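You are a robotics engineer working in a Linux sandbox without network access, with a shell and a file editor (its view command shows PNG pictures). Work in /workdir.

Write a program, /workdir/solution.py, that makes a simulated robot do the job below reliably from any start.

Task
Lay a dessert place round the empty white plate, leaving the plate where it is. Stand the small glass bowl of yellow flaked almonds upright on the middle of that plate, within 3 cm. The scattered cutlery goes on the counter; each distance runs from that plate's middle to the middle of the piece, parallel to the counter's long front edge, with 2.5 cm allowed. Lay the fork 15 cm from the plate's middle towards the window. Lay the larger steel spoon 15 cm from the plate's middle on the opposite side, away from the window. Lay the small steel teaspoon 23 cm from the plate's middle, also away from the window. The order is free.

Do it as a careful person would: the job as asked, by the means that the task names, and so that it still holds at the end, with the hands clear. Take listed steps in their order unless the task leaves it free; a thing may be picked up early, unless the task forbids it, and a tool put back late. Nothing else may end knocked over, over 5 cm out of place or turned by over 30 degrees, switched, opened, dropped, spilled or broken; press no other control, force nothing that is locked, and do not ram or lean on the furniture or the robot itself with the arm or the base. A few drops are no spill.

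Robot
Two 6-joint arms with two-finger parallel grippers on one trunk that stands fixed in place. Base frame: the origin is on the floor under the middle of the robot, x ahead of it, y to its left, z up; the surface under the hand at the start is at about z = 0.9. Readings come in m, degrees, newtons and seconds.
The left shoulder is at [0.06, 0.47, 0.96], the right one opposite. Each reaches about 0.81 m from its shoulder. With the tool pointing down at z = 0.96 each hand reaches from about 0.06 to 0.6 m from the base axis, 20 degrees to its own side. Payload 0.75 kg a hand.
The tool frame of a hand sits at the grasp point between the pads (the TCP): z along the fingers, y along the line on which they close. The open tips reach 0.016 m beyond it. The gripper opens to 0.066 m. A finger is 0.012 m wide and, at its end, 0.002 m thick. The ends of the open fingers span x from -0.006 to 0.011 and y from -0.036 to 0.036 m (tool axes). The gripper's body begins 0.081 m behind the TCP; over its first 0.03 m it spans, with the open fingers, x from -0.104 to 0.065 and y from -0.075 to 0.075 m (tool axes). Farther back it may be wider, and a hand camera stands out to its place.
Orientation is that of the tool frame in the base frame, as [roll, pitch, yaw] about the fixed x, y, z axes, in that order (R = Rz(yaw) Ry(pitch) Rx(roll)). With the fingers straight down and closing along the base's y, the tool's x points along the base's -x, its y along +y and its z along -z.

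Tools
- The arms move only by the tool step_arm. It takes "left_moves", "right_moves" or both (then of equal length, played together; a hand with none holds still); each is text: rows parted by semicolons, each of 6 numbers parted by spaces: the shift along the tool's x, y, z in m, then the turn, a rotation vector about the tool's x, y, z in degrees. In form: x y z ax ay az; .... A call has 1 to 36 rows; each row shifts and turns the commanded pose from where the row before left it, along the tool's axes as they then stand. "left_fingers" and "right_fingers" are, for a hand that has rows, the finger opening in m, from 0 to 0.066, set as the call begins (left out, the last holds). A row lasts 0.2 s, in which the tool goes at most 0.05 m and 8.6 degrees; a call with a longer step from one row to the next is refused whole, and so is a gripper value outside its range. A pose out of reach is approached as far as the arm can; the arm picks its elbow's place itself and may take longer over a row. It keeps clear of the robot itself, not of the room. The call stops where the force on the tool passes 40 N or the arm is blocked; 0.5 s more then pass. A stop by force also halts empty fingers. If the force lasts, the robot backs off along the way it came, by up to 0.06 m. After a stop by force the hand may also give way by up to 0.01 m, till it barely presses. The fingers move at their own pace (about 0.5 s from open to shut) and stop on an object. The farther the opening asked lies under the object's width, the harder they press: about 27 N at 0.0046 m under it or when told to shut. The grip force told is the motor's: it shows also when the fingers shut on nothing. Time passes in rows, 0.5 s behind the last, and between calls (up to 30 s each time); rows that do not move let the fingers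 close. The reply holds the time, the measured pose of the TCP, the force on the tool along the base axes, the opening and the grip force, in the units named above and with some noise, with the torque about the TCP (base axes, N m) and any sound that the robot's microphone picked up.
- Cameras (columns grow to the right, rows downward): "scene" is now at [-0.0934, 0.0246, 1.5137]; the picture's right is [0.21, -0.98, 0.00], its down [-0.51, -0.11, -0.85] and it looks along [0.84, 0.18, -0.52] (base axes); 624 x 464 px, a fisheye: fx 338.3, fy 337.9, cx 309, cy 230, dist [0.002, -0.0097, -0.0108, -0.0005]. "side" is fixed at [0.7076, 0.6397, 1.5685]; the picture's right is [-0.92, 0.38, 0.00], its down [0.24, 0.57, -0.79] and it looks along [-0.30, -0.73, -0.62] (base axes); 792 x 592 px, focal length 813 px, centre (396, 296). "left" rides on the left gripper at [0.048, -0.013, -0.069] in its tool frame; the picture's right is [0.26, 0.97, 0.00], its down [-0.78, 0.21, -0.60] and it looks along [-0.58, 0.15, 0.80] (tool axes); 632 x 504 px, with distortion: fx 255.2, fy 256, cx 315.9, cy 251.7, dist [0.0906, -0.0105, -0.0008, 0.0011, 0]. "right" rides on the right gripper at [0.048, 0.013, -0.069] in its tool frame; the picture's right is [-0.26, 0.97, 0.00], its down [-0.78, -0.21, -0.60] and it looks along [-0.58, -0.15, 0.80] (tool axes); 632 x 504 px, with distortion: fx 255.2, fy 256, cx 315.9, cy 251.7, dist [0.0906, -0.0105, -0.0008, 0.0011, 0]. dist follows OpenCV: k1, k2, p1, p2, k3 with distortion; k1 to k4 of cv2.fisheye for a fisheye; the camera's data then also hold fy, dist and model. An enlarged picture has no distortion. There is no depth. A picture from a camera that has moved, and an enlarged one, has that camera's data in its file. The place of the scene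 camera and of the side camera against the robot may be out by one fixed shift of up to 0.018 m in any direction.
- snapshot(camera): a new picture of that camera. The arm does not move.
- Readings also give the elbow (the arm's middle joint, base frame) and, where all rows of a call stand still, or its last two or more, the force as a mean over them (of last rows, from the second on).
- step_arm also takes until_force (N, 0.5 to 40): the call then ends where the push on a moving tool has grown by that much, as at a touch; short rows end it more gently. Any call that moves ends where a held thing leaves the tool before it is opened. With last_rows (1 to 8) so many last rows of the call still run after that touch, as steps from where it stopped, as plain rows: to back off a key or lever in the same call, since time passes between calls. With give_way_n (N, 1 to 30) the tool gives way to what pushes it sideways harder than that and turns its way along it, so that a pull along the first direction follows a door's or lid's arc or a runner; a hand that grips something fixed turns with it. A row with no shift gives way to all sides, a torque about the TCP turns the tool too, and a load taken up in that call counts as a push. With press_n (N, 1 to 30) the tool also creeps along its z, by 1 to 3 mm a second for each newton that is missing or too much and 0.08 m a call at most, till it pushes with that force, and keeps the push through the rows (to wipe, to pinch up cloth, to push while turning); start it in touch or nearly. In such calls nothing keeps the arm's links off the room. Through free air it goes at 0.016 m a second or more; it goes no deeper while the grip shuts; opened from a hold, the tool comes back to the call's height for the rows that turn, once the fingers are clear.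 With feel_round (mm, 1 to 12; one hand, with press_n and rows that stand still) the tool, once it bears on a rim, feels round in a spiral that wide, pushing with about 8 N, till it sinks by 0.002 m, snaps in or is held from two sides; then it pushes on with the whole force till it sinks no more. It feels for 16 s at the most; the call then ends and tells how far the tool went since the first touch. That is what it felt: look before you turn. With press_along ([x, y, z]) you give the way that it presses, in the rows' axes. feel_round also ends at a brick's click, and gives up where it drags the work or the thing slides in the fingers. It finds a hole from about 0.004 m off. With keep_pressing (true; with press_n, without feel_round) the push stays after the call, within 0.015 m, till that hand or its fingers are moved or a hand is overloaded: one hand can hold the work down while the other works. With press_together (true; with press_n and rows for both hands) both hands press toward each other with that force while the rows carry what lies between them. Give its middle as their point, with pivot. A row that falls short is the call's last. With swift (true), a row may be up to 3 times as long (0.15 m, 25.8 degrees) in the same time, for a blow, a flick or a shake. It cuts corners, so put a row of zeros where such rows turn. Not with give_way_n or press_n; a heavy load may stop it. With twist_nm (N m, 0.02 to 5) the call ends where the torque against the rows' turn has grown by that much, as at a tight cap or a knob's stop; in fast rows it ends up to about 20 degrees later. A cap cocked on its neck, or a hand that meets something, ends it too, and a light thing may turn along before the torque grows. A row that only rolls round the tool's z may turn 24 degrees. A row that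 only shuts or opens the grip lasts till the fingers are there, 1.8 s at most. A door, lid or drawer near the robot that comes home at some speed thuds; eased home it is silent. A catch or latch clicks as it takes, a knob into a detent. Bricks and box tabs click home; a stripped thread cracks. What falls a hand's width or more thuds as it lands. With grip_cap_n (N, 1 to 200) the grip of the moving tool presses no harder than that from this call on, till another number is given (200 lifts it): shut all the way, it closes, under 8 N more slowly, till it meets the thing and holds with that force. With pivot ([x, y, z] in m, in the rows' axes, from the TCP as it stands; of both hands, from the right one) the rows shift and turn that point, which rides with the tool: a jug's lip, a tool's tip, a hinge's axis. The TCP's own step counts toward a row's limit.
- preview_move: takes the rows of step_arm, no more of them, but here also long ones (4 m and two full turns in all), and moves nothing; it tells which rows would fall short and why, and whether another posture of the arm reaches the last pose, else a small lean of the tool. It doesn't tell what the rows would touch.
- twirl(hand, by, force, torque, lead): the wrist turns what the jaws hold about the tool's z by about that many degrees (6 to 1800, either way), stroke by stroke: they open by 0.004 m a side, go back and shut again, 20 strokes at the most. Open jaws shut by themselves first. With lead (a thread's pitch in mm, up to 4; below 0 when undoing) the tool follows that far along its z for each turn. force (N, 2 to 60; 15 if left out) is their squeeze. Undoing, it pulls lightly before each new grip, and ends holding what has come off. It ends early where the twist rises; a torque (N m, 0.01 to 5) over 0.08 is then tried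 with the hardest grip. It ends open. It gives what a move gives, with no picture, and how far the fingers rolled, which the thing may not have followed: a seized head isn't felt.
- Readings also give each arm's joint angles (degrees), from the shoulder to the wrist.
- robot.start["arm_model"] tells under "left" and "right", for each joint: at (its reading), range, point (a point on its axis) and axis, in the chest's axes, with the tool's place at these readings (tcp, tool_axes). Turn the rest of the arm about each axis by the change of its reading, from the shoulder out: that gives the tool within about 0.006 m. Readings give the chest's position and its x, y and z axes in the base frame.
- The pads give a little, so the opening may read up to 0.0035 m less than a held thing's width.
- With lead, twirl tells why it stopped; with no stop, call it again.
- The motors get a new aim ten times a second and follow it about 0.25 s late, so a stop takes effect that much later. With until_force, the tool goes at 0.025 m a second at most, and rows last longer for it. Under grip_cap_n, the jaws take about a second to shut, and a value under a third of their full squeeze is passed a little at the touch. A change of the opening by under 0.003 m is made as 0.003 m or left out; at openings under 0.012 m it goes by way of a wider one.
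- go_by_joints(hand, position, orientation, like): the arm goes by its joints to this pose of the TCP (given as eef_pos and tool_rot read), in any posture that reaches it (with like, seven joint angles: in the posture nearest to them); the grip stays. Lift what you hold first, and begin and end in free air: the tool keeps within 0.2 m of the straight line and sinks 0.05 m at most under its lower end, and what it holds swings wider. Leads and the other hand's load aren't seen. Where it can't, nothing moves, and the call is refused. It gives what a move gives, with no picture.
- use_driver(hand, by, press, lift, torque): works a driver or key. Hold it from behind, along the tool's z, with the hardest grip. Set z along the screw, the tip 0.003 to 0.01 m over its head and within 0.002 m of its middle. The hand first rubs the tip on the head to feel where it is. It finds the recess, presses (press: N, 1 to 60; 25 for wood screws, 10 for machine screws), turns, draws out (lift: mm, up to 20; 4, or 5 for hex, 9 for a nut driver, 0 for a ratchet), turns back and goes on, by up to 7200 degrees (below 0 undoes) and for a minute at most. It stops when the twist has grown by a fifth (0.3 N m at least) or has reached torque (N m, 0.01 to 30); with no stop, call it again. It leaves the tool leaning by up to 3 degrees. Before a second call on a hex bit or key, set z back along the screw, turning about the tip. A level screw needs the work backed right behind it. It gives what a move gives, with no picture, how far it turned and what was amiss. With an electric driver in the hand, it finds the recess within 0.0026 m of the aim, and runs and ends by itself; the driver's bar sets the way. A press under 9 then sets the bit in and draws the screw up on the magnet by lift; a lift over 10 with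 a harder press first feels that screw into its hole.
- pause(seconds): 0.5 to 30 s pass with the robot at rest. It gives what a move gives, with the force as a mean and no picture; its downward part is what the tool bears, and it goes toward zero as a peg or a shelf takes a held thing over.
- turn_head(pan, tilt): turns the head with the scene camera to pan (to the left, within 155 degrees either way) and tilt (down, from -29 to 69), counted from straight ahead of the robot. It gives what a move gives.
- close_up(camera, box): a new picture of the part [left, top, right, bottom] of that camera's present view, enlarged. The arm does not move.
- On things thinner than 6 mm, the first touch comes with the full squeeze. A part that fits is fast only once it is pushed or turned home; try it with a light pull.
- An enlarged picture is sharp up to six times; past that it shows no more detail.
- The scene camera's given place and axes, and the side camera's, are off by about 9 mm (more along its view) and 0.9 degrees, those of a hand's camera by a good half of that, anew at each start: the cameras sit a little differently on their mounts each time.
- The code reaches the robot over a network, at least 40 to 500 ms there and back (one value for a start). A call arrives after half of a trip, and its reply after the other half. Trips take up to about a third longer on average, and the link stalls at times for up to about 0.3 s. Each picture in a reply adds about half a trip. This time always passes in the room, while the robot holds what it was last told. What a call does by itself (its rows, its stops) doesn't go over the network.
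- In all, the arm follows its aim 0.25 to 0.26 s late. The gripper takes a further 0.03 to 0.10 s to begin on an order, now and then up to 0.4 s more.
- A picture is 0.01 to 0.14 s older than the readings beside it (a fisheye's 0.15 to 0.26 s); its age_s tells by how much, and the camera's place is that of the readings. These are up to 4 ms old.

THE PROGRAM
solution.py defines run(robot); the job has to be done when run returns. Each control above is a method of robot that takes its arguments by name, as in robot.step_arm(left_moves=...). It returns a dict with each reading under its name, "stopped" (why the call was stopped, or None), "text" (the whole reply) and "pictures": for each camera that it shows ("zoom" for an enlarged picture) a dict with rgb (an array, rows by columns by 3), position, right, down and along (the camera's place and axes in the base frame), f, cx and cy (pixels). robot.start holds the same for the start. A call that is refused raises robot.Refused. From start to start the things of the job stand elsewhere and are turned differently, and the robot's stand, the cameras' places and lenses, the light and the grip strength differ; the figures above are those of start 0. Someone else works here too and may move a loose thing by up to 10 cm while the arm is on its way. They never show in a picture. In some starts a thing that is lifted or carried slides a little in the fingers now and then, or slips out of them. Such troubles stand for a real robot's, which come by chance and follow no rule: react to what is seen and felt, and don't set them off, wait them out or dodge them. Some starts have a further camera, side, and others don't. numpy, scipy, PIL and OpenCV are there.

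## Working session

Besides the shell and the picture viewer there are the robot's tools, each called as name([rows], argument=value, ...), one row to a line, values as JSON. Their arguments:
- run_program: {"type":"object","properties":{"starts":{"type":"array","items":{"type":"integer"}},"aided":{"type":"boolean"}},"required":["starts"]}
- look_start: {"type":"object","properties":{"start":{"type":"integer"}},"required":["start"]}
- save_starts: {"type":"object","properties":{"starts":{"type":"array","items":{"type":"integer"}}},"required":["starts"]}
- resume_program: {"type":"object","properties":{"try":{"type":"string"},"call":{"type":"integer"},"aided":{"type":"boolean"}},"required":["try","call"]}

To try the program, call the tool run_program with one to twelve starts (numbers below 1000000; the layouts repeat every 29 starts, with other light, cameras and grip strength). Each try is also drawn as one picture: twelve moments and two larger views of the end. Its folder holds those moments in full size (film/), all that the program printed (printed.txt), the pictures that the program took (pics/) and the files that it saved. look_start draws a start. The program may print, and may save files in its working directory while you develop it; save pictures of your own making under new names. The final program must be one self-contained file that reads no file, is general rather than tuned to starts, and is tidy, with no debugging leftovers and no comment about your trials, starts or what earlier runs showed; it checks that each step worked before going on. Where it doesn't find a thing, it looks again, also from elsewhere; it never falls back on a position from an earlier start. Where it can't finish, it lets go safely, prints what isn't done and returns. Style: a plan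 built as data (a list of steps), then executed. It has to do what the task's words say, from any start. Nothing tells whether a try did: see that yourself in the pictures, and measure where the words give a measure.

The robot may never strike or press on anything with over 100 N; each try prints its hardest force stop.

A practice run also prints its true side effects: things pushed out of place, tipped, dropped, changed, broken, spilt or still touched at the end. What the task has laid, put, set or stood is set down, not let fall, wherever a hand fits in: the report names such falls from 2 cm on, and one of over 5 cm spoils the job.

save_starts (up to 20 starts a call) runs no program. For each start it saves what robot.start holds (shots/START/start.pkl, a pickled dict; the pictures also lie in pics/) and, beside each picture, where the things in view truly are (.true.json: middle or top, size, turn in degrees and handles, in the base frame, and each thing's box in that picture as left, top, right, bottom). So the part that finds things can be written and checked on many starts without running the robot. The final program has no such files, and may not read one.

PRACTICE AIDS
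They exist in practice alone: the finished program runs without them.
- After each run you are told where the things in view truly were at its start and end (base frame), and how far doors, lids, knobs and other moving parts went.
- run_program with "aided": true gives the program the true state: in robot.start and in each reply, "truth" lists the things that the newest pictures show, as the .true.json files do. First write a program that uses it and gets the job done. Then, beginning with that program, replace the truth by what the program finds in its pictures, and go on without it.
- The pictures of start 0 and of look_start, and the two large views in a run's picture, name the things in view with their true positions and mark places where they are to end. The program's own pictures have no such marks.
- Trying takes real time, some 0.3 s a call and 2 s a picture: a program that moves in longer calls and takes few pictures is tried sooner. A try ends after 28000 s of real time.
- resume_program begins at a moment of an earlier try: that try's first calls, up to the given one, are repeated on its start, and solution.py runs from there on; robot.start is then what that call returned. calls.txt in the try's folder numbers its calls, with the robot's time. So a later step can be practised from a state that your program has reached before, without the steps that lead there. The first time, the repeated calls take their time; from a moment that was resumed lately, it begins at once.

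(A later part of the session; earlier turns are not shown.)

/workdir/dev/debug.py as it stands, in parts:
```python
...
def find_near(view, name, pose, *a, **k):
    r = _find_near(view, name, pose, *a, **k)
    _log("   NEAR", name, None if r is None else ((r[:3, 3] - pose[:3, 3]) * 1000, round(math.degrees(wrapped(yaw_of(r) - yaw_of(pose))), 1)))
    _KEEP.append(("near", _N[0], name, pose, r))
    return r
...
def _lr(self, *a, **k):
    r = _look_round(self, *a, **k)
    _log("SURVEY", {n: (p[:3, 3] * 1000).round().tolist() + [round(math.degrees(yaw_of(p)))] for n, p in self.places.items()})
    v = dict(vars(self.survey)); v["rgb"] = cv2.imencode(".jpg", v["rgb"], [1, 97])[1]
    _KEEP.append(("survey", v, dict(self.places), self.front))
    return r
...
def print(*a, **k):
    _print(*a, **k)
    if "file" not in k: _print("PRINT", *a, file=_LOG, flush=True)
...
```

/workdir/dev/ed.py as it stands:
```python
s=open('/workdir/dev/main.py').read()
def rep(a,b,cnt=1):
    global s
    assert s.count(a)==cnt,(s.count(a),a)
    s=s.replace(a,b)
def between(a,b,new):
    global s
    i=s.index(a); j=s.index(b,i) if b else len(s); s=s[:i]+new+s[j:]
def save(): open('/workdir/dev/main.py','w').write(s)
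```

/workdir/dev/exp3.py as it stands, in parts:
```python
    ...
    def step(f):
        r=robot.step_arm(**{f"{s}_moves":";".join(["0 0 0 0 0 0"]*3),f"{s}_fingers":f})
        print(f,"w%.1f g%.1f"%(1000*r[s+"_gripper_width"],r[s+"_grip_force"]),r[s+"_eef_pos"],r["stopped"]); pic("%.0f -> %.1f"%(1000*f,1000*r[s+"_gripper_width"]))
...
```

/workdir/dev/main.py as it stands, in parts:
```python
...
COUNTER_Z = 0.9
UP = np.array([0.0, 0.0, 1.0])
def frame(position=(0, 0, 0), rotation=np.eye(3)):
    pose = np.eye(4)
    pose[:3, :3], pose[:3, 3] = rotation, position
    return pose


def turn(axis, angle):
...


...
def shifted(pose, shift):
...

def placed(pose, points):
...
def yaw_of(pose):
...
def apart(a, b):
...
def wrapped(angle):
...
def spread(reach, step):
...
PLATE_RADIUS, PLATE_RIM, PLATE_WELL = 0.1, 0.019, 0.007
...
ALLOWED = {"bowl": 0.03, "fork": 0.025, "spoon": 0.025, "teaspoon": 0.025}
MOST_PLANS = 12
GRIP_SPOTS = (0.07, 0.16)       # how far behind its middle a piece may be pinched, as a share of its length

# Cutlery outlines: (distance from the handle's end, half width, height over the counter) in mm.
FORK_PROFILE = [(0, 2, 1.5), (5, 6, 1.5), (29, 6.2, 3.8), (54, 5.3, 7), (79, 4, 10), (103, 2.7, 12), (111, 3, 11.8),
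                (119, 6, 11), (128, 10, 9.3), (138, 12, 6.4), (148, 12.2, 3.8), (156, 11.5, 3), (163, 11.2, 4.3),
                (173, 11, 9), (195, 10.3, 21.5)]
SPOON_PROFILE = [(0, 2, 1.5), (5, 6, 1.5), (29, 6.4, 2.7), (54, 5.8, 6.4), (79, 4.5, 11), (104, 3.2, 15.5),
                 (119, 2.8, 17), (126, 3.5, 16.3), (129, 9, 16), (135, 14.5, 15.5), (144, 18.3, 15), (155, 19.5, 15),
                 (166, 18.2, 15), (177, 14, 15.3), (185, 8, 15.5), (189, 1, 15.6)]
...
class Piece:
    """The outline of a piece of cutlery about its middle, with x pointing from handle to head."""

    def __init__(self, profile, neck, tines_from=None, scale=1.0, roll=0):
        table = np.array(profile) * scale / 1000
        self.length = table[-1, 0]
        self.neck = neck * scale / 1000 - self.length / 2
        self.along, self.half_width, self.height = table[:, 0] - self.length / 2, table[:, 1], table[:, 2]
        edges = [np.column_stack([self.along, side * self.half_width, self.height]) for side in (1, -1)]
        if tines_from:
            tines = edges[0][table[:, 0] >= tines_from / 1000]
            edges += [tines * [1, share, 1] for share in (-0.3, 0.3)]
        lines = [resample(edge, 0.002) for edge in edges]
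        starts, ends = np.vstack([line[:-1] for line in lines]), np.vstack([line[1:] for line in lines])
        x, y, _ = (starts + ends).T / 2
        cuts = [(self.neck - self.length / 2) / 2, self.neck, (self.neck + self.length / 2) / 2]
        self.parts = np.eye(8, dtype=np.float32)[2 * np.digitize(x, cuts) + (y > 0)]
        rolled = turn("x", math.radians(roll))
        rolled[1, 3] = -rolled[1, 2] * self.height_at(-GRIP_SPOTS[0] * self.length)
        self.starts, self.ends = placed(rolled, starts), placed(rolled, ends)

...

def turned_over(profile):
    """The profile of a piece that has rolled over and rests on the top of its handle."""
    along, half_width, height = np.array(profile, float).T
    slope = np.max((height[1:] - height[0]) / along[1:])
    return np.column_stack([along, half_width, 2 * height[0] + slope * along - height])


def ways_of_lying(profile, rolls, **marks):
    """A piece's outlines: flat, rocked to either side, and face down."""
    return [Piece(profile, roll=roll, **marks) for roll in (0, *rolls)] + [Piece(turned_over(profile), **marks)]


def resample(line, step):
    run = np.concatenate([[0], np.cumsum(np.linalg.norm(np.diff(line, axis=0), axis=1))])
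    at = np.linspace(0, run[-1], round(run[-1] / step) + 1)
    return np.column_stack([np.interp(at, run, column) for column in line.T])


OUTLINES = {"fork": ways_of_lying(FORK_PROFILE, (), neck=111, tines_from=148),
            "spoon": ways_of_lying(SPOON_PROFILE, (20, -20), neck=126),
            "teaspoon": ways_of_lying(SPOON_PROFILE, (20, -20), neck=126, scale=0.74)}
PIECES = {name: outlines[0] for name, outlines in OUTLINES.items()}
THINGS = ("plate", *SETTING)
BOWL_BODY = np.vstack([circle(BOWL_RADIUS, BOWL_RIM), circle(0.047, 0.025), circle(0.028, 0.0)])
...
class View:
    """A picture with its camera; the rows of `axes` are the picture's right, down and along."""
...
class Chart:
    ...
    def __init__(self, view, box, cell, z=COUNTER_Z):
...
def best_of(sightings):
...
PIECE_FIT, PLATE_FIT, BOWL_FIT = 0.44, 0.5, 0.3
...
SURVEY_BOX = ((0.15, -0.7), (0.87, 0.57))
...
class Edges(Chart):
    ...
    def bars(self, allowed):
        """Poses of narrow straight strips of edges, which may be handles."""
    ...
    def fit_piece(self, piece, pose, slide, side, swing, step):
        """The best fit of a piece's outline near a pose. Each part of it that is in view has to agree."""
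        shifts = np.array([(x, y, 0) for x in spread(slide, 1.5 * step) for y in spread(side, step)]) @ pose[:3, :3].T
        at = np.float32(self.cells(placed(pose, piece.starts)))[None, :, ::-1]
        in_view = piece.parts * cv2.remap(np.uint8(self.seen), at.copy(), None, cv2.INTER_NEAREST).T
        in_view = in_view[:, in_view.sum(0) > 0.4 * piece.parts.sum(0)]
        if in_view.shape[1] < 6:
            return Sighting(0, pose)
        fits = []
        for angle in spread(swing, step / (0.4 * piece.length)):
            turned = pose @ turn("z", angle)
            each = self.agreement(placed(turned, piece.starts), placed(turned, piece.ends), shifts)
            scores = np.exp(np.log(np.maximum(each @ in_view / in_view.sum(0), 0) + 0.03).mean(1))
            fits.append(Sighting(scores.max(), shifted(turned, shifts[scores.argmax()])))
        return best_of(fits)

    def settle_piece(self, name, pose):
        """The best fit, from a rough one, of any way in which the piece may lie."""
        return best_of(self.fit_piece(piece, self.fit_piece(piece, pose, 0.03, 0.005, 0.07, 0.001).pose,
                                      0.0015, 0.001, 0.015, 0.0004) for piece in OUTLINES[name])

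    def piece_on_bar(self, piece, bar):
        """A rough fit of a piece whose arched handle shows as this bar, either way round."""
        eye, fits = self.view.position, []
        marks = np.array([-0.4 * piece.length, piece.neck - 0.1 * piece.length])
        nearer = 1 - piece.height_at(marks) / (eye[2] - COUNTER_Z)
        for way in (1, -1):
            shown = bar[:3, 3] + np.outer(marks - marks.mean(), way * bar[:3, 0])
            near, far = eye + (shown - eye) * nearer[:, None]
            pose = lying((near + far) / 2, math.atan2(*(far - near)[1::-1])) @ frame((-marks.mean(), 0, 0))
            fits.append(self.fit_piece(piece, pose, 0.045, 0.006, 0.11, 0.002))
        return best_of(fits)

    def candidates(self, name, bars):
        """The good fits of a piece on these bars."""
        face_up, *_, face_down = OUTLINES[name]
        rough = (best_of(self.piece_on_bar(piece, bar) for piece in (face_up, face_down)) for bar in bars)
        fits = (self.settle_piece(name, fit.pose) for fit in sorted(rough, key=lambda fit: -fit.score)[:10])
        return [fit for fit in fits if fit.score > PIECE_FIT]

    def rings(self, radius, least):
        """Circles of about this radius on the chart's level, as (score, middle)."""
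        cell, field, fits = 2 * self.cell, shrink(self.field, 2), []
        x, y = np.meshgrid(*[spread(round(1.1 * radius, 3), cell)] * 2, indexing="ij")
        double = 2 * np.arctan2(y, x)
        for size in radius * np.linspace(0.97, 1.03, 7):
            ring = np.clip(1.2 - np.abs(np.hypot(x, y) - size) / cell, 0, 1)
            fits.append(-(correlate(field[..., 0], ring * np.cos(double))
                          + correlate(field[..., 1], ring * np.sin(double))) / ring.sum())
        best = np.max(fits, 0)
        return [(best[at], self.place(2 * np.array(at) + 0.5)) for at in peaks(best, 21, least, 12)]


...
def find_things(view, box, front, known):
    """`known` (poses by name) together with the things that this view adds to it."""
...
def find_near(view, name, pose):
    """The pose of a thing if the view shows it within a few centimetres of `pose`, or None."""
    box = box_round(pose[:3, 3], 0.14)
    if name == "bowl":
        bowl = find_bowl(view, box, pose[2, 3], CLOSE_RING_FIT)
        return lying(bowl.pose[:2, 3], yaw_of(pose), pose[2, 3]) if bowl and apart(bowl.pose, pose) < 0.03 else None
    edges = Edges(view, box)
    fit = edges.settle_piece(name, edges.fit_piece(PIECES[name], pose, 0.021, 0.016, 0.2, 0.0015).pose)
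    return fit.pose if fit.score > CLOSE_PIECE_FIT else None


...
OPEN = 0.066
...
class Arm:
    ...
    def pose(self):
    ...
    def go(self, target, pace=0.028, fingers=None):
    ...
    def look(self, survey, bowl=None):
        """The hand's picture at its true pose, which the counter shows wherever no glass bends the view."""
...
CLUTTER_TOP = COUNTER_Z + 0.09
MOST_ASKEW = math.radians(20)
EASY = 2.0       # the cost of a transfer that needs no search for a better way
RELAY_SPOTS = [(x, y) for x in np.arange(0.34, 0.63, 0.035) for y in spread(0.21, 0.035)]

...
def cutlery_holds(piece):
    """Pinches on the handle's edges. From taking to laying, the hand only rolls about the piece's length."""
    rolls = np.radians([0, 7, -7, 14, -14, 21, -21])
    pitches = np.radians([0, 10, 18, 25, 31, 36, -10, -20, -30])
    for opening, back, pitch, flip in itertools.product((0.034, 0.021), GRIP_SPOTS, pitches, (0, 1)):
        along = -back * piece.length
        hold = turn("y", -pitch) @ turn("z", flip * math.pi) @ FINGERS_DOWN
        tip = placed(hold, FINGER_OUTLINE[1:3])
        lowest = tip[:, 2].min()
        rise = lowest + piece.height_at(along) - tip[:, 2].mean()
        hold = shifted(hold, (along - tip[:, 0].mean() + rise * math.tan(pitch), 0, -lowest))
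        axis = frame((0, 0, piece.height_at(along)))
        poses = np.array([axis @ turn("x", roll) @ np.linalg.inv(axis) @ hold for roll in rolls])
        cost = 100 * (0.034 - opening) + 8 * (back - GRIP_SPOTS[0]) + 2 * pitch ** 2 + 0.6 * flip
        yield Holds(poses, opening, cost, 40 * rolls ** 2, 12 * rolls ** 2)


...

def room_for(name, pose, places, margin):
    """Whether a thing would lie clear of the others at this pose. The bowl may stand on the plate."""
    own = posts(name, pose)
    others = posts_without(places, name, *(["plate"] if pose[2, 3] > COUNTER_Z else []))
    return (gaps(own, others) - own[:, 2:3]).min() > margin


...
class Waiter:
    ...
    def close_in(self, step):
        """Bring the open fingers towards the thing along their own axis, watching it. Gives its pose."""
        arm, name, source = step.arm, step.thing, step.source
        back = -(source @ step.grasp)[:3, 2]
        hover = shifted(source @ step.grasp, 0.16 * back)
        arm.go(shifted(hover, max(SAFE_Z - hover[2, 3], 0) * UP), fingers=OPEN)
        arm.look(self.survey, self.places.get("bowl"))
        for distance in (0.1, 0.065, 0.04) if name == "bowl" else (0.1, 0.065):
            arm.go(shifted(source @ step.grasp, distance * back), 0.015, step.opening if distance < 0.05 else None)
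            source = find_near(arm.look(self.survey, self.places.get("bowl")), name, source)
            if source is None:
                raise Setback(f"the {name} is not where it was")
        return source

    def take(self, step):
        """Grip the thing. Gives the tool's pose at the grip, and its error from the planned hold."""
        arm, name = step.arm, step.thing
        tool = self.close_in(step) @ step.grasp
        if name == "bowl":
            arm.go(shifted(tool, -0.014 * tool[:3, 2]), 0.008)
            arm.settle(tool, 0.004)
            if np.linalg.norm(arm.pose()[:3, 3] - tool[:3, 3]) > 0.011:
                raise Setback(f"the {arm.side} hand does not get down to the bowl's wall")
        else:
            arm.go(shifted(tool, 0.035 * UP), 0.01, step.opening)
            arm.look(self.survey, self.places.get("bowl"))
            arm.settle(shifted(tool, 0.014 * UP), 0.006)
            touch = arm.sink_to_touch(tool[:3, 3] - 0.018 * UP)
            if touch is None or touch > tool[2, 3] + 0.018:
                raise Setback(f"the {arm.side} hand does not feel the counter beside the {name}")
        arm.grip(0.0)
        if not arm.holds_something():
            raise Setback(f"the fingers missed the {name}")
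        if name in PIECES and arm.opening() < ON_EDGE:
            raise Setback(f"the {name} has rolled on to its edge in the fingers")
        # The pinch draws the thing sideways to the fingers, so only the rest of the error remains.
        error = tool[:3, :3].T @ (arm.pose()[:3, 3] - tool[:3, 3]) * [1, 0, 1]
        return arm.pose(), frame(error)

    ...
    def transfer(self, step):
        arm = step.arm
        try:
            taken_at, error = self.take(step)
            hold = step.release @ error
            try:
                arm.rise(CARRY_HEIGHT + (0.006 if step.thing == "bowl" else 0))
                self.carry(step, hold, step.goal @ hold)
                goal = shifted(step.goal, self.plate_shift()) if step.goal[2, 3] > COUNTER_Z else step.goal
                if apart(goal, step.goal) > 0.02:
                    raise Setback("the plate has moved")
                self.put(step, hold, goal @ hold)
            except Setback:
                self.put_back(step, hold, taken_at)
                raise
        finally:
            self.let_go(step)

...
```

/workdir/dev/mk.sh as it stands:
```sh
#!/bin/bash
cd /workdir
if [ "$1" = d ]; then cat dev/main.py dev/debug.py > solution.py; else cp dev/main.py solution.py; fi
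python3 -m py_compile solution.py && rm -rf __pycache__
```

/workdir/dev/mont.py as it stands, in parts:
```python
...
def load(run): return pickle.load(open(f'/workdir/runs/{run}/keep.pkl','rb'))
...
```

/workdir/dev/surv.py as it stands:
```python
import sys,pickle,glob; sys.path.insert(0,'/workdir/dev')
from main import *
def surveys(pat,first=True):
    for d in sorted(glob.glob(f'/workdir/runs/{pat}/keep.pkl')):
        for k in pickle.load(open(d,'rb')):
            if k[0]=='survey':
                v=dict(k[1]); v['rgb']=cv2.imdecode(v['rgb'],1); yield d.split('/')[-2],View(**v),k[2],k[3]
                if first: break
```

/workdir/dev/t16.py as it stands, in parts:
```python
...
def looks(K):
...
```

```bash
cd /workdir/dev; cat > /tmp/e.py <<'E'
from ed import *
rep("def __init__(self, profile, neck, tines_from=None, scale=1.0, roll=0):","def __init__(self, profile, neck, tines_from=None, scale=1.0):")
between("        starts, ends = np.vstack([line[:-1]","def turned_over",'''        self.starts, self.ends = np.vstack([line[:-1] for line in lines]), np.vstack([line[1:] for line in lines])
        x, y, _ = (self.starts + self.ends).T / 2
        cuts = [(self.neck - self.length / 2) / 2, self.neck, (self.neck + self.length / 2) / 2]
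        self.parts = np.eye(8, dtype=np.float32)[2 * np.digitize(x, cuts) + (y > 0)]

    def height_at(self, along):
        return np.interp(along, self.along, self.height)

    def roll(self, angle, along=0.0):
        """A turn about the piece's length that leaves this place of its handle where it is."""
        height = self.height_at(along)
        return frame((0, 0, height)) @ turn("x", angle) @ frame((0, 0, -height))


''')
between("def ways_of_lying(profile","def resample",'''def both_faces(profile, **marks):
    return Piece(profile, **marks), Piece(turned_over(profile), **marks)


''')
between('OUTLINES = {"fork"','THINGS = ','''OUTLINES = {"fork": both_faces(FORK_PROFILE, neck=111, tines_from=148),
            "spoon": both_faces(SPOON_PROFILE, neck=126),
            "teaspoon": both_faces(SPOON_PROFILE, neck=126, scale=0.74)}
PIECES = {name: face_up for name, (face_up, _) in OUTLINES.items()}
# A spoon may also rest rocked to either side on its round head.
ROCKS = {"fork": (0.0,), "spoon": (0.0, 0.3, -0.3), "teaspoon": (0.0, 0.3, -0.3)}
''')
rep("""        shifts = np.array([(x, y, 0) for x in spread(slide, 1.5 * step) for y in spread(side, step)]) @ pose[:3, :3].T
""","""        shifts = placed(turn("z", yaw_of(pose)),
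                        np.array([(x, y, 0) for x in spread(slide, 1.5 * step) for y in spread(side, step)]))
""")
rep("""            turned = pose @ turn("z", angle)
""","""            turned = frame(pose[:3, 3]) @ turn("z", angle) @ frame(rotation=pose[:3, :3])
""")
between("    def settle_piece(","    def piece_on_bar",'''    def settle_piece(self, piece, pose):
        """The exact fit of a piece's outline, from a rough one."""
        return self.fit_piece(piece, self.fit_piece(piece, pose, 0.03, 0.005, 0.07, 0.001).pose,
                              0.0015, 0.001, 0.015, 0.0004)

''')
between("    def candidates(","    def rings(",'''    def candidates(self, name, bars):
        """The good fits of a piece on these bars, in any way in which it may lie."""
        face_up, face_down = OUTLINES[name]
        ways = [(face_down, frame()), *((face_up, face_up.roll(rock)) for rock in ROCKS[name])]
        rough = (best_of(self.piece_on_bar(piece, bar) for piece in OUTLINES[name]) for bar in bars)
        fits = (best_of(self.settle_piece(piece, fit.pose @ roll) for piece, roll in ways)
                for fit in sorted(rough, key=lambda fit: -fit.score)[:10])
        return [fit for fit in fits if fit.score > PIECE_FIT]

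''')
rep("""    fit = edges.settle_piece(name, edges.fit_piece(PIECES[name], pose, 0.021, 0.016, 0.2, 0.0015).pose)
""","""    rough = edges.fit_piece(PIECES[name], pose, 0.021, 0.016, 0.2, 0.0015)
    fit = best_of(edges.settle_piece(piece, rough.pose) for piece in OUTLINES[name])
""")
rep("""        axis = frame((0, 0, piece.height_at(along)))
        poses = np.array([axis @ turn("x", roll) @ np.linalg.inv(axis) @ hold for roll in rolls])
""","""        poses = np.array([piece.roll(roll, along) @ hold for roll in rolls])
""")
rep("""GRIP_SPOTS = (0.07, 0.16)       # how far behind its middle a piece may be pinched, as a share of its length
""","")
rep("MOST_ASKEW = math.radians(20)\n","MOST_ASKEW = math.radians(20)\nGRIP_SPOTS = (0.07, 0.16)       # how far behind its middle a piece may be pinched, as a share of its length\n")
rep('''def room_for(''','''def on_plate(pose):
    return pose[2, 3] > COUNTER_Z + PLATE_WELL / 2


def room_for(''')
rep('if pose[2, 3] > COUNTER_Z else []','if on_plate(pose) else []')
rep('if step.goal[2, 3] > COUNTER_Z else','if on_plate(step.goal) else')
rep("""        for distance in (0.1, 0.065, 0.04) if name == "bowl" else (0.1, 0.065):
            arm.go(shifted(source @ step.grasp, distance * back), 0.015, step.opening if distance < 0.05 else None)
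""","""        last = 0.04 * back if name == "bowl" else 0.035 * UP
        for offset, opening in ((0.1 * back, OPEN), (0.065 * back, OPEN), (last, step.opening)):
            arm.go(shifted(source @ step.grasp, offset), 0.012, opening)
""")
rep("""            arm.go(shifted(tool, 0.035 * UP), 0.01, step.opening)
            arm.look(self.survey, self.places.get("bowl"))
""","")
rep("MOST_PLANS = 12","MOST_PLANS = 16")
save()
s=open('debug.py').read()
s=s.replace("[round(math.degrees(yaw_of(p)))] for","[round(math.degrees(yaw_of(p)))] + ([round(math.degrees(p[2, 1]))] if p[2, 1] else []) for")
open('debug.py','w').write(s)
E
PYTHONPATH=. python3 /tmp/e.py; cat > t38.py <<'E'
from surv import *
import time
for pat in sys.argv[1:]:
    last=None
    for n,v,pl,fr in surveys(pat,False):
        if last is not None and apart(pl['spoon'],last)<0.004: continue
        last=pl['spoon']; t=time.time(); f=find_things(v,SURVEY_BOX,fr,{})
        print(n,{k:(round(1000*apart(p,pl[k]),1),round(np.degrees(p[2,1]))) for k,p in f.items()},'%.1fs'%(time.time()-t))
E
python3 t38.py 012_start3 012_start29; sed -n 1,8p ../runs/012_start43/log.txt | cut -c1-250
```

```text
012_start3 {'plate': (0.0, 0), 'bowl': (0.0, 0), 'fork': (0.0, 0), 'spoon': (0.1, 0), 'teaspoon': (3.0, -17)} 10.8s
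012_start3 {'plate': (0.0, 0), 'bowl': (0.0, 0), 'fork': (0.0, 0), 'spoon': (4.2, 17), 'teaspoon': (2.5, -17)} 10.6s
012_start3 {'plate': (0.0, 0), 'bowl': (0.0, 0), 'fork': (0.7, 0), 'spoon': (2.8, -17), 'teaspoon': (3.1, -17)} 11.0s
012_start3 {'plate': (0.0, 0), 'bowl': (0.0, 0), 'fork': (0.0, 0), 'spoon': (4.1, 17), 'teaspoon': (2.2, -17)} 10.6s
012_start3 {'plate': (0.0, 0), 'bowl': (0.0, 0), 'fork': (0.7, 0), 'spoon': (3.1, -17), 'teaspoon': (2.2, -17)} 10.3s
012_start3 {'plate': (0.0, 0), 'bowl': (0.0, 0), 'fork': (0.0, 0), 'spoon': (4.3, -17), 'teaspoon': (3.1, -17)} 10.5s
012_start3 {'plate': (0.0, 0), 'bowl': (0.0, 0), 'fork': (0.0, 0), 'spoon': (0.0, 0), 'teaspoon': (3.1, -17)} 10.3s
012_start3 {'plate': (0.0, 0), 'bowl': (0.0, 0), 'fork': (0.0, 0), 'spoon': (4.4, -17), 'teaspoon': (2.2, -17)} 10.3s
012_start29 {'plate': (0.0, 0), 'bowl': (0.0, 0), 'fork': (0.0, 0), 'spoon': (0.0, 0), 'teaspoon': (0.0, 0)} 10.6s
012_start29 {'plate': (0.0, 0), 'bowl': (0.0, 0), 'fork': (0.0, 0), 'spoon': (4.1, 17), 'teaspoon': (0.0, 0)} 10.8s
012_start29 {'plate': (0.0, 0), 'bowl': (0.0, 0), 'fork': (0.0, 0), 'spoon': (4.1, 17), 'teaspoon': (0.0, 0)} 10.7s
012_start29 {'plate': (0.0, 0), 'bowl': (0.0, 0), 'fork': (0.0, 0), 'spoon': (4.2, 17), 'teaspoon': (0.0, 0)} 10.5s
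t4 l n13 follow<go<park<photograph aim [ 280.  440. 1160.] lag [ 4.2  2.2 -3.7] rotlag [-0.9  0.8  0.1] true [ 284.2  442.2 1156.3] rot [ -1.1   0.5 -34.9] w65.9 g0 F[ 7.5 -2.4  1.1] 
t7 r n11 follow<go<park<photograph aim [ 280. -470. 1160.] lag [ 2.6  0.9 -6.4] rotlag [-0.6  1.1  0. ] true [ 282.6 -469.1 1153.6] rot [-0.4  1.3 25. ] w65.9 g0 F[  0.3  -1.1 -10.9] 
   MOUNT left 0.76 [-3.3 -1.   1.6]
   MOUNT right 0.85 [-9.6  0.8  8.2]
SURVEY {'plate': [548.0, 99.0, 900.0, 0], 'bowl': [705.0, -298.0, 900.0, 0], 'fork': [376.0, 161.0, 900.0, -74], 'spoon': [383.0, -104.0, 900.0, 71], 'teaspoon': [503.0, -455.0, 900.0, -30]}
PRINT fork: left hand, to x 0.546, y 0.249
t26 l n11 follow<go<close_in<take aim [ 369.2  167.4 1079.7] lag [-2.1  3.   3. ] rotlag [-0.7  0.1  0.4] true [ 367.1  170.4 1082.7] rot [  0.3  -1.2 -73.6] w65.9 g0 F[-13.8  14.3 -10.8] 
   MOUNT left 0.88 [-4.5  2.2  7.6]
```

```bash
cd /workdir/dev; cat > /tmp/e.py <<'E'
from ed import *
between("    def settle_piece(","    def piece_on_bar",'''    def settle_piece(self, name, pose):
        """The exact fit from a rough one. Another way of lying is taken only where it fits clearly better."""
        face_up, face_down = OUTLINES[name]
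        rock = math.asin(pose[2, 1])
        ways = [(face_up, rock), (face_down, 0.0), *((face_up, other) for other in ROCKS[name] if abs(other - rock) > 0.1)]
        fits = []
        for piece, angle in ways:
            near = self.fit_piece(piece, pose @ face_up.roll(angle - rock), 0.03, 0.005, 0.07, 0.001)
            fits.append(self.fit_piece(piece, near.pose, 0.0015, 0.001, 0.015, 0.0004))
        return best_of(fits) if best_of(fits).score > 1.08 * fits[0].score else fits[0]

''')
between("    def candidates(","    def rings(",'''    def candidates(self, name, bars):
        """The good fits of a piece on these bars."""
        rough = (best_of(self.piece_on_bar(piece, bar) for piece in OUTLINES[name]) for bar in bars)
        fits = (self.settle_piece(name, fit.pose) for fit in sorted(rough, key=lambda fit: -fit.score)[:10])
        return [fit for fit in fits if fit.score > PIECE_FIT]

''')
rep("""    rough = edges.fit_piece(PIECES[name], pose, 0.021, 0.016, 0.2, 0.0015)
    fit = best_of(edges.settle_piece(piece, rough.pose) for piece in OUTLINES[name])
""","""    fit = edges.settle_piece(name, edges.fit_piece(PIECES[name], pose, 0.021, 0.016, 0.2, 0.0015).pose)
""")
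save()
s=open('debug.py').read()
s=s.replace("round(math.degrees(wrapped(yaw_of(r) - yaw_of(pose))), 1)))","round(math.degrees(wrapped(yaw_of(r) - yaw_of(pose))), 1), 'rock', round(math.degrees(r[2, 1]))))")
open('debug.py','w').write(s)
E
PYTHONPATH=. python3 /tmp/e.py; cat > t39.py <<'E'
import sys,pickle,glob,numpy as np; sys.path.insert(0,'/workdir/dev')
from main import *
for d in sorted(sum((glob.glob('/workdir/runs/%s_start*'%a) for a in sys.argv[1:]),[])):
    K=pickle.load(open(d+'/keep.pkl','rb')); out=[]; looks={}
    for i,k in enumerate(K):
        if k[0]=='look': looks[k[1]]=k
        if k[0]=='near' and k[2] in('spoon','teaspoon'):
            r=find_near(View(**looks[k[1]][4]),k[2],k[3]); out.append('%s#%d %s'%(k[2][:2],k[1],r if r is None else round(np.degrees(r[2,1]))))
    print(d[-11:],' '.join(out))
E
python3 t39.py 011 012; grep -E "SURVEY|MOUNT" ../runs/012_start43/log.txt; python3 - <<'E'
import json,glob
for f in glob.glob('/workdir/shots/14/pics/*scene*.true.json'):
    for t in json.load(open(f))['things']:
        if t['name'] in('side plate','fork','spoon','teaspoon','smoked glass bowl'): print(t['name'],t['centre'])
E
python3 sv.py 012_start43 0 1
```

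```text
/011_start0 sp#23 0 sp#24 0 te#28 0 te#29 0
011_start15 sp#19 0 sp#20 0 te#24 0 te#25 0
011_start16 sp#17 0 sp#18 0 te#22 0 te#23 0
011_start17 sp#29 0 sp#30 0 sp#33 0 sp#34 0 te#38 0 te#39 0
011_start24 sp#21 0 sp#22 0 te#26 0 te#27 0
/011_start3 sp#23 0 sp#24 0 te#28 0 te#29 0
/011_start7 sp#14 0 sp#15 0 te#19 0 te#20 0
/011_start9 sp#14 0 sp#15 0 te#19 0 te#20 0
012_start17 sp#19 0 sp#20 0 te#24 0 te#25 0 te#28 0 te#29 0
012_start29 sp#19 0 sp#20 0 sp#23 17 sp#24 17 sp#27 17 sp#28 17 te#32 0 te#33 0
/012_start3 sp#19 17 sp#20 17 sp#23 0 sp#24 0 sp#27 17 sp#28 17 sp#31 0 sp#32 0 sp#36 -17 sp#37 -17 sp#40 17 sp#41 17 te#44 0 te#45 0
012_start30 
012_start31 sp#19 0 sp#20 0 te#24 0 te#25 0
012_start41 sp#26 0 sp#27 0 te#31 0 te#32 0 te#35 0 te#36 0
012_start43 sp#19 0 sp#20 0 te#24 0 te#25 0
/012_start9 sp#14 0 sp#15 0 te#19 0 te#20 0
   MOUNT left 0.76 [-3.3 -1.   1.6]
   MOUNT right 0.85 [-9.6  0.8  8.2]
SURVEY {'plate': [548.0, 99.0, 900.0, 0], 'bowl': [705.0, -298.0, 900.0, 0], 'fork': [376.0, 161.0, 900.0, -74], 'spoon': [383.0, -104.0, 900.0, 71], 'teaspoon': [503.0, -455.0, 900.0, -30]}
   MOUNT left 0.88 [-4.5  2.2  7.6]
   MOUNT left 0.96 [-2.8 -0.3  1.2]
SURVEY {'plate': [548.0, 99.0, 900.0, 0], 'bowl': [705.0, -298.0, 900.0, 0], 'fork': [543.0, 249.0, 900.0, 2], 'spoon': [383.0, -104.0, 900.0, 71], 'teaspoon': [503.0, -456.0, 900.0, -29]}
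   MOUNT right 0.97 [-10.    1.1   8. ]
SURVEY {'plate': [548.0, 99.0, 900.0, 0], 'bowl': [331.0, 74.0, 900.0, 0], 'fork': [543.0, 249.0, 900.0, 2], 'spoon': [383.0, -104.0, 900.0, 71], 'teaspoon': [503.0, -456.0, 900.0, -29]}
SURVEY {'plate': [548.0, 99.0, 900.0, 0], 'bowl': [544.0, 97.0, 907.0, 0], 'fork': [543.0, 249.0, 900.0, 2], 'spoon': [383.0, -104.0, 900.0, 71], 'teaspoon': [504.0, -455.0, 900.0, -29]}
SURVEY {'plate': [548.0, 99.0, 900.0, 0], 'bowl': [544.0, 97.0, 907.0, 0], 'fork': [543.0, 249.0, 900.0, 2], 'spoon': [552.0, -50.0, 900.0, 1], 'teaspoon': [504.0, -455.0, 900.0, -29]}
SURVEY {'plate': [548.0, 99.0, 900.0, 0], 'bowl': [544.0, 97.0, 907.0, 0], 'fork': [543.0, 249.0, 900.0, 2], 'spoon': [552.0, -50.0, 900.0, 1], 'teaspoon': [550.0, -132.0, 900.0, 1]}
smoked glass bowl [0.689, -0.308, 0.926]
side plate [0.537, 0.09, 0.91]
fork [0.368, 0.155, 0.911]
spoon [0.37, -0.112, 0.909]
teaspoon [0.485, -0.463, 0.907]
```

```bash
cd /workdir; dev/mk.sh d
```

```text
(no output)
```

run_program(starts=[30,3,29,41,31,43,33,48])

```text
start 30: the program ran to its end; ended at 476 s after 312 calls; force stops 0; side effects: none; picture: runs/015_start30/film.png
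truly, at the start (base frame, m): smoked glass bowl middle [0.689, -0.208, 0.926], turned -90.0 degrees; side plate middle [0.547, 0.1, 0.91], turned -90.0 degrees; fork middle [0.305, 0.177, 0.911], turned -75.0 degrees; kitchen counter top [0.685, -0.4, 0.9], turned -90.0 degrees; spoon middle [0.318, -0.15, 0.909], turned 70.0 degrees; teaspoon middle [0.545, -0.321, 0.907], turned -30.0 degrees; top counter drawer middle [0.482, -0.4, 0.771], slid to 0.0 (shut 0.0, open 0.475); saffron box lid middle [0.697, -0.299, 0.93], turned -92.0 degrees
truly, at the end (base frame, m): smoked glass bowl middle [0.55, 0.104, 0.933], turned -101.0 degrees; side plate middle [0.547, 0.1, 0.91], turned -90.0 degrees; fork middle [0.546, 0.249, 0.911], turned -1.0 degrees; kitchen counter top [0.685, -0.4, 0.9], turned -90.0 degrees; spoon middle [0.55, -0.047, 0.909], turned 0.0 degrees; teaspoon middle [0.549, -0.127, 0.907], turned 0.0 degrees; top counter drawer middle [0.482, -0.4, 0.771], slid to 0.0 (shut 0.0, open 0.475); fluted glass bowl middle [0.659, -0.443, 0.928], turned -90.0 degrees
truly, parts that move: top counter drawer slides from 0 (shut) to 475 (open) mm: 0 at the start, 0 to 0 on the way, 0 at the end; baking cupboard door turns from 0 (shut) to 108 (open) degrees: 0 at the start, 0 to 0 on the way, 0 at the end; second counter drawer slides from 0 (shut) to 475 (open) mm: 0 at the start, 0 to 0 on the way, 0 at the end
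fork: left hand, to x 0.553, y 0.251
bowl: right hand, to x 0.375, y 0.035
bowl: left hand, to x 0.553, y 0.101
spoon: right hand, to x 0.554, y -0.049
teaspoon: right hand, to x 0.554, y -0.129
done: the place is laid

start 3: the program ran to its end; ended at 473 s after 369 calls; force stops 0; side effects: none; picture: runs/015_start3/film.png
truly, at the start (base frame, m): smoked glass bowl middle [0.689, -0.108, 0.926], turned -90.0 degrees; side plate middle [0.548, 0.263, 0.91], turned -90.0 degrees; fork middle [0.354, 0.292, 0.911], turned -75.0 degrees; kitchen counter top [0.685, -0.3, 0.9], turned -90.0 degrees; spoon middle [0.317, 0.036, 0.909], turned 70.0 degrees; teaspoon middle [0.497, -0.237, 0.907], turned -30.0 degrees; whisk middle [0.575, -0.63, 0.927], turned 86.0 degrees; wooden spoon middle [0.517, -0.87, 0.908], turned 92.0 degrees; hob heat dial middle [0.669, -0.88, 0.937], turned to 210.0 degrees (shut 210.0, open 0.0); fluted glass bowl middle [0.7, -0.475, 0.928], turned -83.0 degrees
truly, at the end (base frame, m): smoked glass bowl middle [0.548, 0.26, 0.933], turned -45.0 degrees; side plate middle [0.548, 0.263, 0.91], turned -90.0 degrees; fork middle [0.55, 0.415, 0.911], turned 1.0 degrees; kitchen counter top [0.685, -0.3, 0.9], turned -90.0 degrees; spoon middle [0.548, 0.108, 0.909], turned 0.0 degrees; teaspoon middle [0.552, 0.034, 0.907], turned 2.0 degrees; whisk middle [0.575, -0.63, 0.927], turned 86.0 degrees
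truly, parts that move: hob heat dial turns from 210 (shut) to 0 (open) degrees: 210 at the start, 210 to 210 on the way, 210 at the end; baking cupboard door turns from 0 (shut) to 108 (open) degrees: 0 at the start, 0 to 0 on the way, 0 at the end; top counter drawer slides from 0 (shut) to 475 (open) mm: 0 at the start, 0 to 0 on the way, 0 at the end; second counter drawer slides from 0 (shut) to 475 (open) mm: 0 at the start, 0 to 0 on the way, 0 at the end
fork: left hand, to x 0.547, y 0.415
spoon: left hand, to x 0.548, y 0.115
teaspoon: right hand, to x 0.410, y -0.105
teaspoon: left hand, to x 0.548, y 0.035
bowl: right hand, to x 0.375, y 0.070
bowl: left hand, to x 0.547, y 0.265
done: the place is laid

start 29: the program ran to its end; ended at 388 s after 310 calls; force stops 0; side effects: none; picture: runs/015_start29/film.png
truly, at the start (base frame, m): smoked glass bowl middle [0.689, -0.208, 0.926], turned -90.0 degrees; side plate middle [0.539, 0.091, 0.91], turned -90.0 degrees; fork middle [0.298, 0.214, 0.911], turned -75.0 degrees; kitchen counter top [0.685, -0.4, 0.9], turned -90.0 degrees; spoon middle [0.299, -0.004, 0.909], turned 70.0 degrees; teaspoon middle [0.31, -0.285, 0.907], turned -30.0 degrees; top counter drawer middle [0.482, -0.4, 0.771], slid to 0.0 (shut 0.0, open 0.475); saffron box lid middle [0.697, -0.299, 0.93], turned -92.0 degrees; saffron box middle [0.696, -0.298, 0.925], turned -92.0 degrees
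truly, at the end (base frame, m): smoked glass bowl middle [0.543, 0.086, 0.933], turned -8.0 degrees; side plate middle [0.539, 0.091, 0.91], turned -90.0 degrees; fork middle [0.539, 0.24, 0.911], turned -1.0 degrees; kitchen counter top [0.685, -0.4, 0.9], turned -90.0 degrees; spoon middle [0.544, -0.057, 0.909], turned 0.0 degrees; teaspoon middle [0.541, -0.137, 0.907], turned 0.0 degrees; top counter drawer middle [0.482, -0.4, 0.771], slid to 0.0 (shut 0.0, open 0.475); fluted glass bowl middle [0.659, -0.443, 0.928], turned -90.0 degrees
truly, parts that move: top counter drawer slides from 0 (shut) to 475 (open) mm: 0 at the start, 0 to 0 on the way, 0 at the end; baking cupboard door turns from 0 (shut) to 108 (open) degrees: 0 at the start, 0 to 0 on the way, 0 at the end; second counter drawer slides from 0 (shut) to 475 (open) mm: 0 at the start, 0 to 0 on the way, 0 at the end
bowl: right hand, to x 0.375, y -0.070
bowl: left hand, to x 0.542, y 0.093
fork: left hand, to x 0.543, y 0.243
spoon: right hand, to x 0.541, y -0.057
teaspoon: right hand, to x 0.541, y -0.137
done: the place is laid

start 41: the program ran to its end; ended at 383 s after 323 calls; force stops 0; side effects: none; picture: runs/015_start41/film.png
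truly, at the start (base frame, m): smoked glass bowl middle [0.689, -0.158, 0.926], turned -90.0 degrees; side plate middle [0.533, 0.248, 0.91], turned -90.0 degrees; fork middle [0.335, 0.228, 0.911], turned -75.0 degrees; kitchen counter top [0.685, -0.35, 0.9], turned -90.0 degrees; spoon middle [0.279, 0.013, 0.909], turned 70.0 degrees; teaspoon middle [0.468, -0.301, 0.907], turned -30.0 degrees; whisk middle [0.575, -0.68, 0.927], turned 86.0 degrees; wooden spoon middle [0.517, -0.92, 0.908], turned 92.0 degrees; fluted glass bowl middle [0.7, -0.525, 0.928], turned -83.0 degrees; hob heat dial middle [0.669, -0.93, 0.937], turned to 210.0 degrees (shut 210.0, open 0.0); fluted glass bowl middle [0.659, -0.393, 0.928], turned -90.0 degrees
truly, at the end (base frame, m): smoked glass bowl middle [0.53, 0.245, 0.933], turned -5.0 degrees; side plate middle [0.533, 0.248, 0.91], turned -90.0 degrees; fork middle [0.532, 0.399, 0.911], turned 0.0 degrees; kitchen counter top [0.685, -0.35, 0.9], turned -90.0 degrees; spoon middle [0.535, 0.097, 0.909], turned -1.0 degrees; teaspoon middle [0.536, 0.021, 0.907], turned 0.0 degrees
truly, parts that move: hob heat dial turns from 210 (shut) to 0 (open) degrees: 210 at the start, 210 to 210 on the way, 210 at the end; top counter drawer slides from 0 (shut) to 475 (open) mm: 0 at the start, 0 to 0 on the way, 0 at the end; baking cupboard door turns from 0 (shut) to 108 (open) degrees: 0 at the start, 0 to 0 on the way, 0 at the end; second counter drawer slides from 0 (shut) to 475 (open) mm: 0 at the start, 0 to 0 on the way, 0 at the end
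bowl: right hand, to x 0.410, y -0.035
bowl: left hand, to x 0.533, y 0.247
fork: left hand, to x 0.534, y 0.397
spoon: left hand, to x 0.533, y 0.097
teaspoon: right hand, to x 0.533, y 0.017
done: the place is laid

start 31: the program ran to its end; ended at 384 s after 325 calls; force stops 0; side effects: none; picture: runs/015_start31/film.png
truly, at the start (base frame, m): smoked glass bowl middle [0.739, -0.258, 0.926], turned -90.0 degrees; side plate middle [0.593, 0.067, 0.91], turned -90.0 degrees; fork middle [0.372, 0.167, 0.911], turned -75.0 degrees; kitchen counter top [0.735, -0.45, 0.9], turned -90.0 degrees; spoon middle [0.358, -0.195, 0.909], turned 70.0 degrees; teaspoon middle [0.512, -0.312, 0.907], turned -30.0 degrees; whisk middle [0.625, -0.78, 0.927], turned 86.0 degrees; wooden spoon middle [0.567, -1.02, 0.908], turned 92.0 degrees
truly, at the end (base frame, m): smoked glass bowl middle [0.596, 0.06, 0.933], turned -59.0 degrees; side plate middle [0.593, 0.067, 0.91], turned -90.0 degrees; fork middle [0.596, 0.217, 0.911], turned 1.0 degrees; kitchen counter top [0.735, -0.45, 0.9], turned -90.0 degrees; spoon middle [0.598, -0.079, 0.909], turned 2.0 degrees; teaspoon middle [0.599, -0.162, 0.907], turned 0.0 degrees
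truly, parts that move: top counter drawer slides from 0 (shut) to 475 (open) mm: 0 at the start, 0 to 0 on the way, 0 at the end; baking cupboard door turns from 0 (shut) to 108 (open) degrees: 0 at the start, 0 to 0 on the way, 0 at the end; second counter drawer slides from 0 (shut) to 475 (open) mm: 0 at the start, 0 to 0 on the way, 0 at the end
bowl: right hand, to x 0.340, y -0.000
bowl: left hand, to x 0.592, y 0.066
fork: left hand, to x 0.593, y 0.216
spoon: right hand, to x 0.592, y -0.084
teaspoon: right hand, to x 0.591, y -0.164
done: the place is laid

start 43: the program ran to its end; ended at 355 s after 313 calls; force stops 0; side effects: none; picture: runs/015_start43/film.png
truly, at the start (base frame, m): smoked glass bowl middle [0.689, -0.308, 0.926], turned -90.0 degrees; side plate middle [0.537, 0.09, 0.91], turned -90.0 degrees; fork middle [0.368, 0.155, 0.911], turned -75.0 degrees; kitchen counter top [0.685, -0.5, 0.9], turned -90.0 degrees; spoon middle [0.37, -0.112, 0.909], turned 70.0 degrees; teaspoon middle [0.485, -0.463, 0.907], turned -30.0 degrees; whisk middle [0.575, -0.83, 0.927], turned 86.0 degrees; wooden spoon middle [0.517, -1.07, 0.908], turned 92.0 degrees
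truly, at the end (base frame, m): smoked glass bowl middle [0.536, 0.093, 0.933], turned -98.0 degrees; side plate middle [0.537, 0.09, 0.91], turned -90.0 degrees; fork middle [0.535, 0.241, 0.911], turned 1.0 degrees; kitchen counter top [0.685, -0.5, 0.9], turned -90.0 degrees; spoon middle [0.539, -0.05, 0.909], turned -1.0 degrees; teaspoon middle [0.538, -0.14, 0.907], turned 0.0 degrees; window handle middle [0.524, 0.679, 1.447], turned to 0.0 degrees (shut 0.0, open 90.0); top counter drawer middle [0.482, -0.5, 0.771], slid to 0.0 (shut 0.0, open 0.475)
truly, parts that move: window handle turns from 0 (shut) to 90 (open) degrees: 0 at the start, 0 to 0 on the way, 0 at the end; top counter drawer slides from 0 (shut) to 475 (open) mm: 0 at the start, 0 to 0 on the way, 0 at the end; baking cupboard door turns from 0 (shut) to 108 (open) degrees: 0 at the start, 0 to 0 on the way, 0 at the end
fork: left hand, to x 0.546, y 0.251
bowl: right hand, to x 0.340, y 0.070
bowl: left hand, to x 0.548, y 0.101
spoon: right hand, to x 0.551, y -0.049
teaspoon: right hand, to x 0.552, y -0.129
done: the place is laid

start 33: the program ran to its end; ended at 438 s after 324 calls; force stops 0; side effects: none; picture: runs/015_start33/film.png
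truly, at the start (base frame, m): smoked glass bowl middle [0.689, -0.258, 0.926], turned -90.0 degrees; side plate middle [0.59, 0.146, 0.91], turned -90.0 degrees; fork middle [0.331, 0.143, 0.911], turned -75.0 degrees; kitchen counter top [0.685, -0.45, 0.9], turned -90.0 degrees; spoon middle [0.456, -0.199, 0.909], turned 70.0 degrees; teaspoon middle [0.325, -0.325, 0.907], turned -30.0 degrees
truly, at the end (base frame, m): smoked glass bowl middle [0.603, 0.146, 0.933], turned -64.0 degrees; side plate middle [0.59, 0.146, 0.91], turned -90.0 degrees; fork middle [0.593, 0.295, 0.911], turned 0.0 degrees; kitchen counter top [0.685, -0.45, 0.9], turned -90.0 degrees; spoon middle [0.594, 0.003, 0.909], turned 0.0 degrees; teaspoon middle [0.592, -0.08, 0.907], turned 0.0 degrees; top counter drawer middle [0.482, -0.45, 0.771], slid to 0.0 (shut 0.0, open 0.475); fluted glass bowl middle [0.659, -0.493, 0.928], turned -90.0 degrees
truly, parts that move: top counter drawer slides from 0 (shut) to 475 (open) mm: 0 at the start, 0 to 0 on the way, 0 at the end; baking cupboard door turns from 0 (shut) to 108 (open) degrees: 0 at the start, 0 to 0 on the way, 0 at the end; second counter drawer slides from 0 (shut) to 475 (open) mm: 0 at the start, 0 to 0 on the way, 0 at the end
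bowl: right hand, to x 0.410, y -0.035
bowl: left hand, to x 0.599, y 0.143
fork: left hand, to x 0.600, y 0.293
teaspoon: right hand, to x 0.598, y -0.087
spoon: right hand, to x 0.598, y -0.007
done: the place is laid

start 48: the program ran to its end; ended at 506 s after 367 calls; force stops 0; side effects: none; picture: runs/015_start48/film.png
truly, at the start (base frame, m): smoked glass bowl middle [0.689, -0.259, 0.926], turned -90.0 degrees; side plate middle [0.574, 0.07, 0.91], turned -90.0 degrees; fork middle [0.316, 0.023, 0.911], turned -75.0 degrees; kitchen counter top [0.685, -0.45, 0.9], turned -90.0 degrees; spoon middle [0.288, -0.21, 0.909], turned 70.0 degrees; teaspoon middle [0.489, -0.35, 0.907], turned -30.0 degrees; whisk middle [0.575, -0.78, 0.927], turned 86.0 degrees
truly, at the end (base frame, m): smoked glass bowl middle [0.581, 0.062, 0.933], turned -58.0 degrees; side plate middle [0.574, 0.07, 0.91], turned -90.0 degrees; fork middle [0.574, 0.22, 0.911], turned 0.0 degrees; kitchen counter top [0.685, -0.45, 0.9], turned -90.0 degrees; spoon middle [0.579, -0.079, 0.909], turned 1.0 degrees; teaspoon middle [0.576, -0.16, 0.907], turned 1.0 degrees; top counter drawer middle [0.482, -0.45, 0.771], slid to 0.0 (shut 0.0, open 0.475); fluted glass bowl middle [0.658, -0.494, 0.928], turned -90.0 degrees
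truly, parts that move: top counter drawer slides from 0 (shut) to 475 (open) mm: 0 at the start, 0 to 0 on the way, 0 at the end; baking cupboard door turns from 0 (shut) to 108 (open) degrees: 0 at the start, 0 to 0 on the way, 0 at the end; second counter drawer slides from 0 (shut) to 475 (open) mm: 0 at the start, 0 to 0 on the way, 0 at the end
bowl: right hand, to x 0.410, y 0.140
bowl: left hand, to x 0.576, y 0.069
fork: left hand, to x 0.577, y 0.219
setback: the fork is not where it was
fork: left hand, to x 0.577, y 0.219
spoon: right hand, to x 0.576, y -0.081
teaspoon: right hand, to x 0.575, y -0.161
setback: the right arm stopped: stopped in row 2 (right hand): the held thing left the tool; the commanded pose is now the measured one
teaspoon: right hand, to x 0.575, y -0.161
done: the place is laid
```

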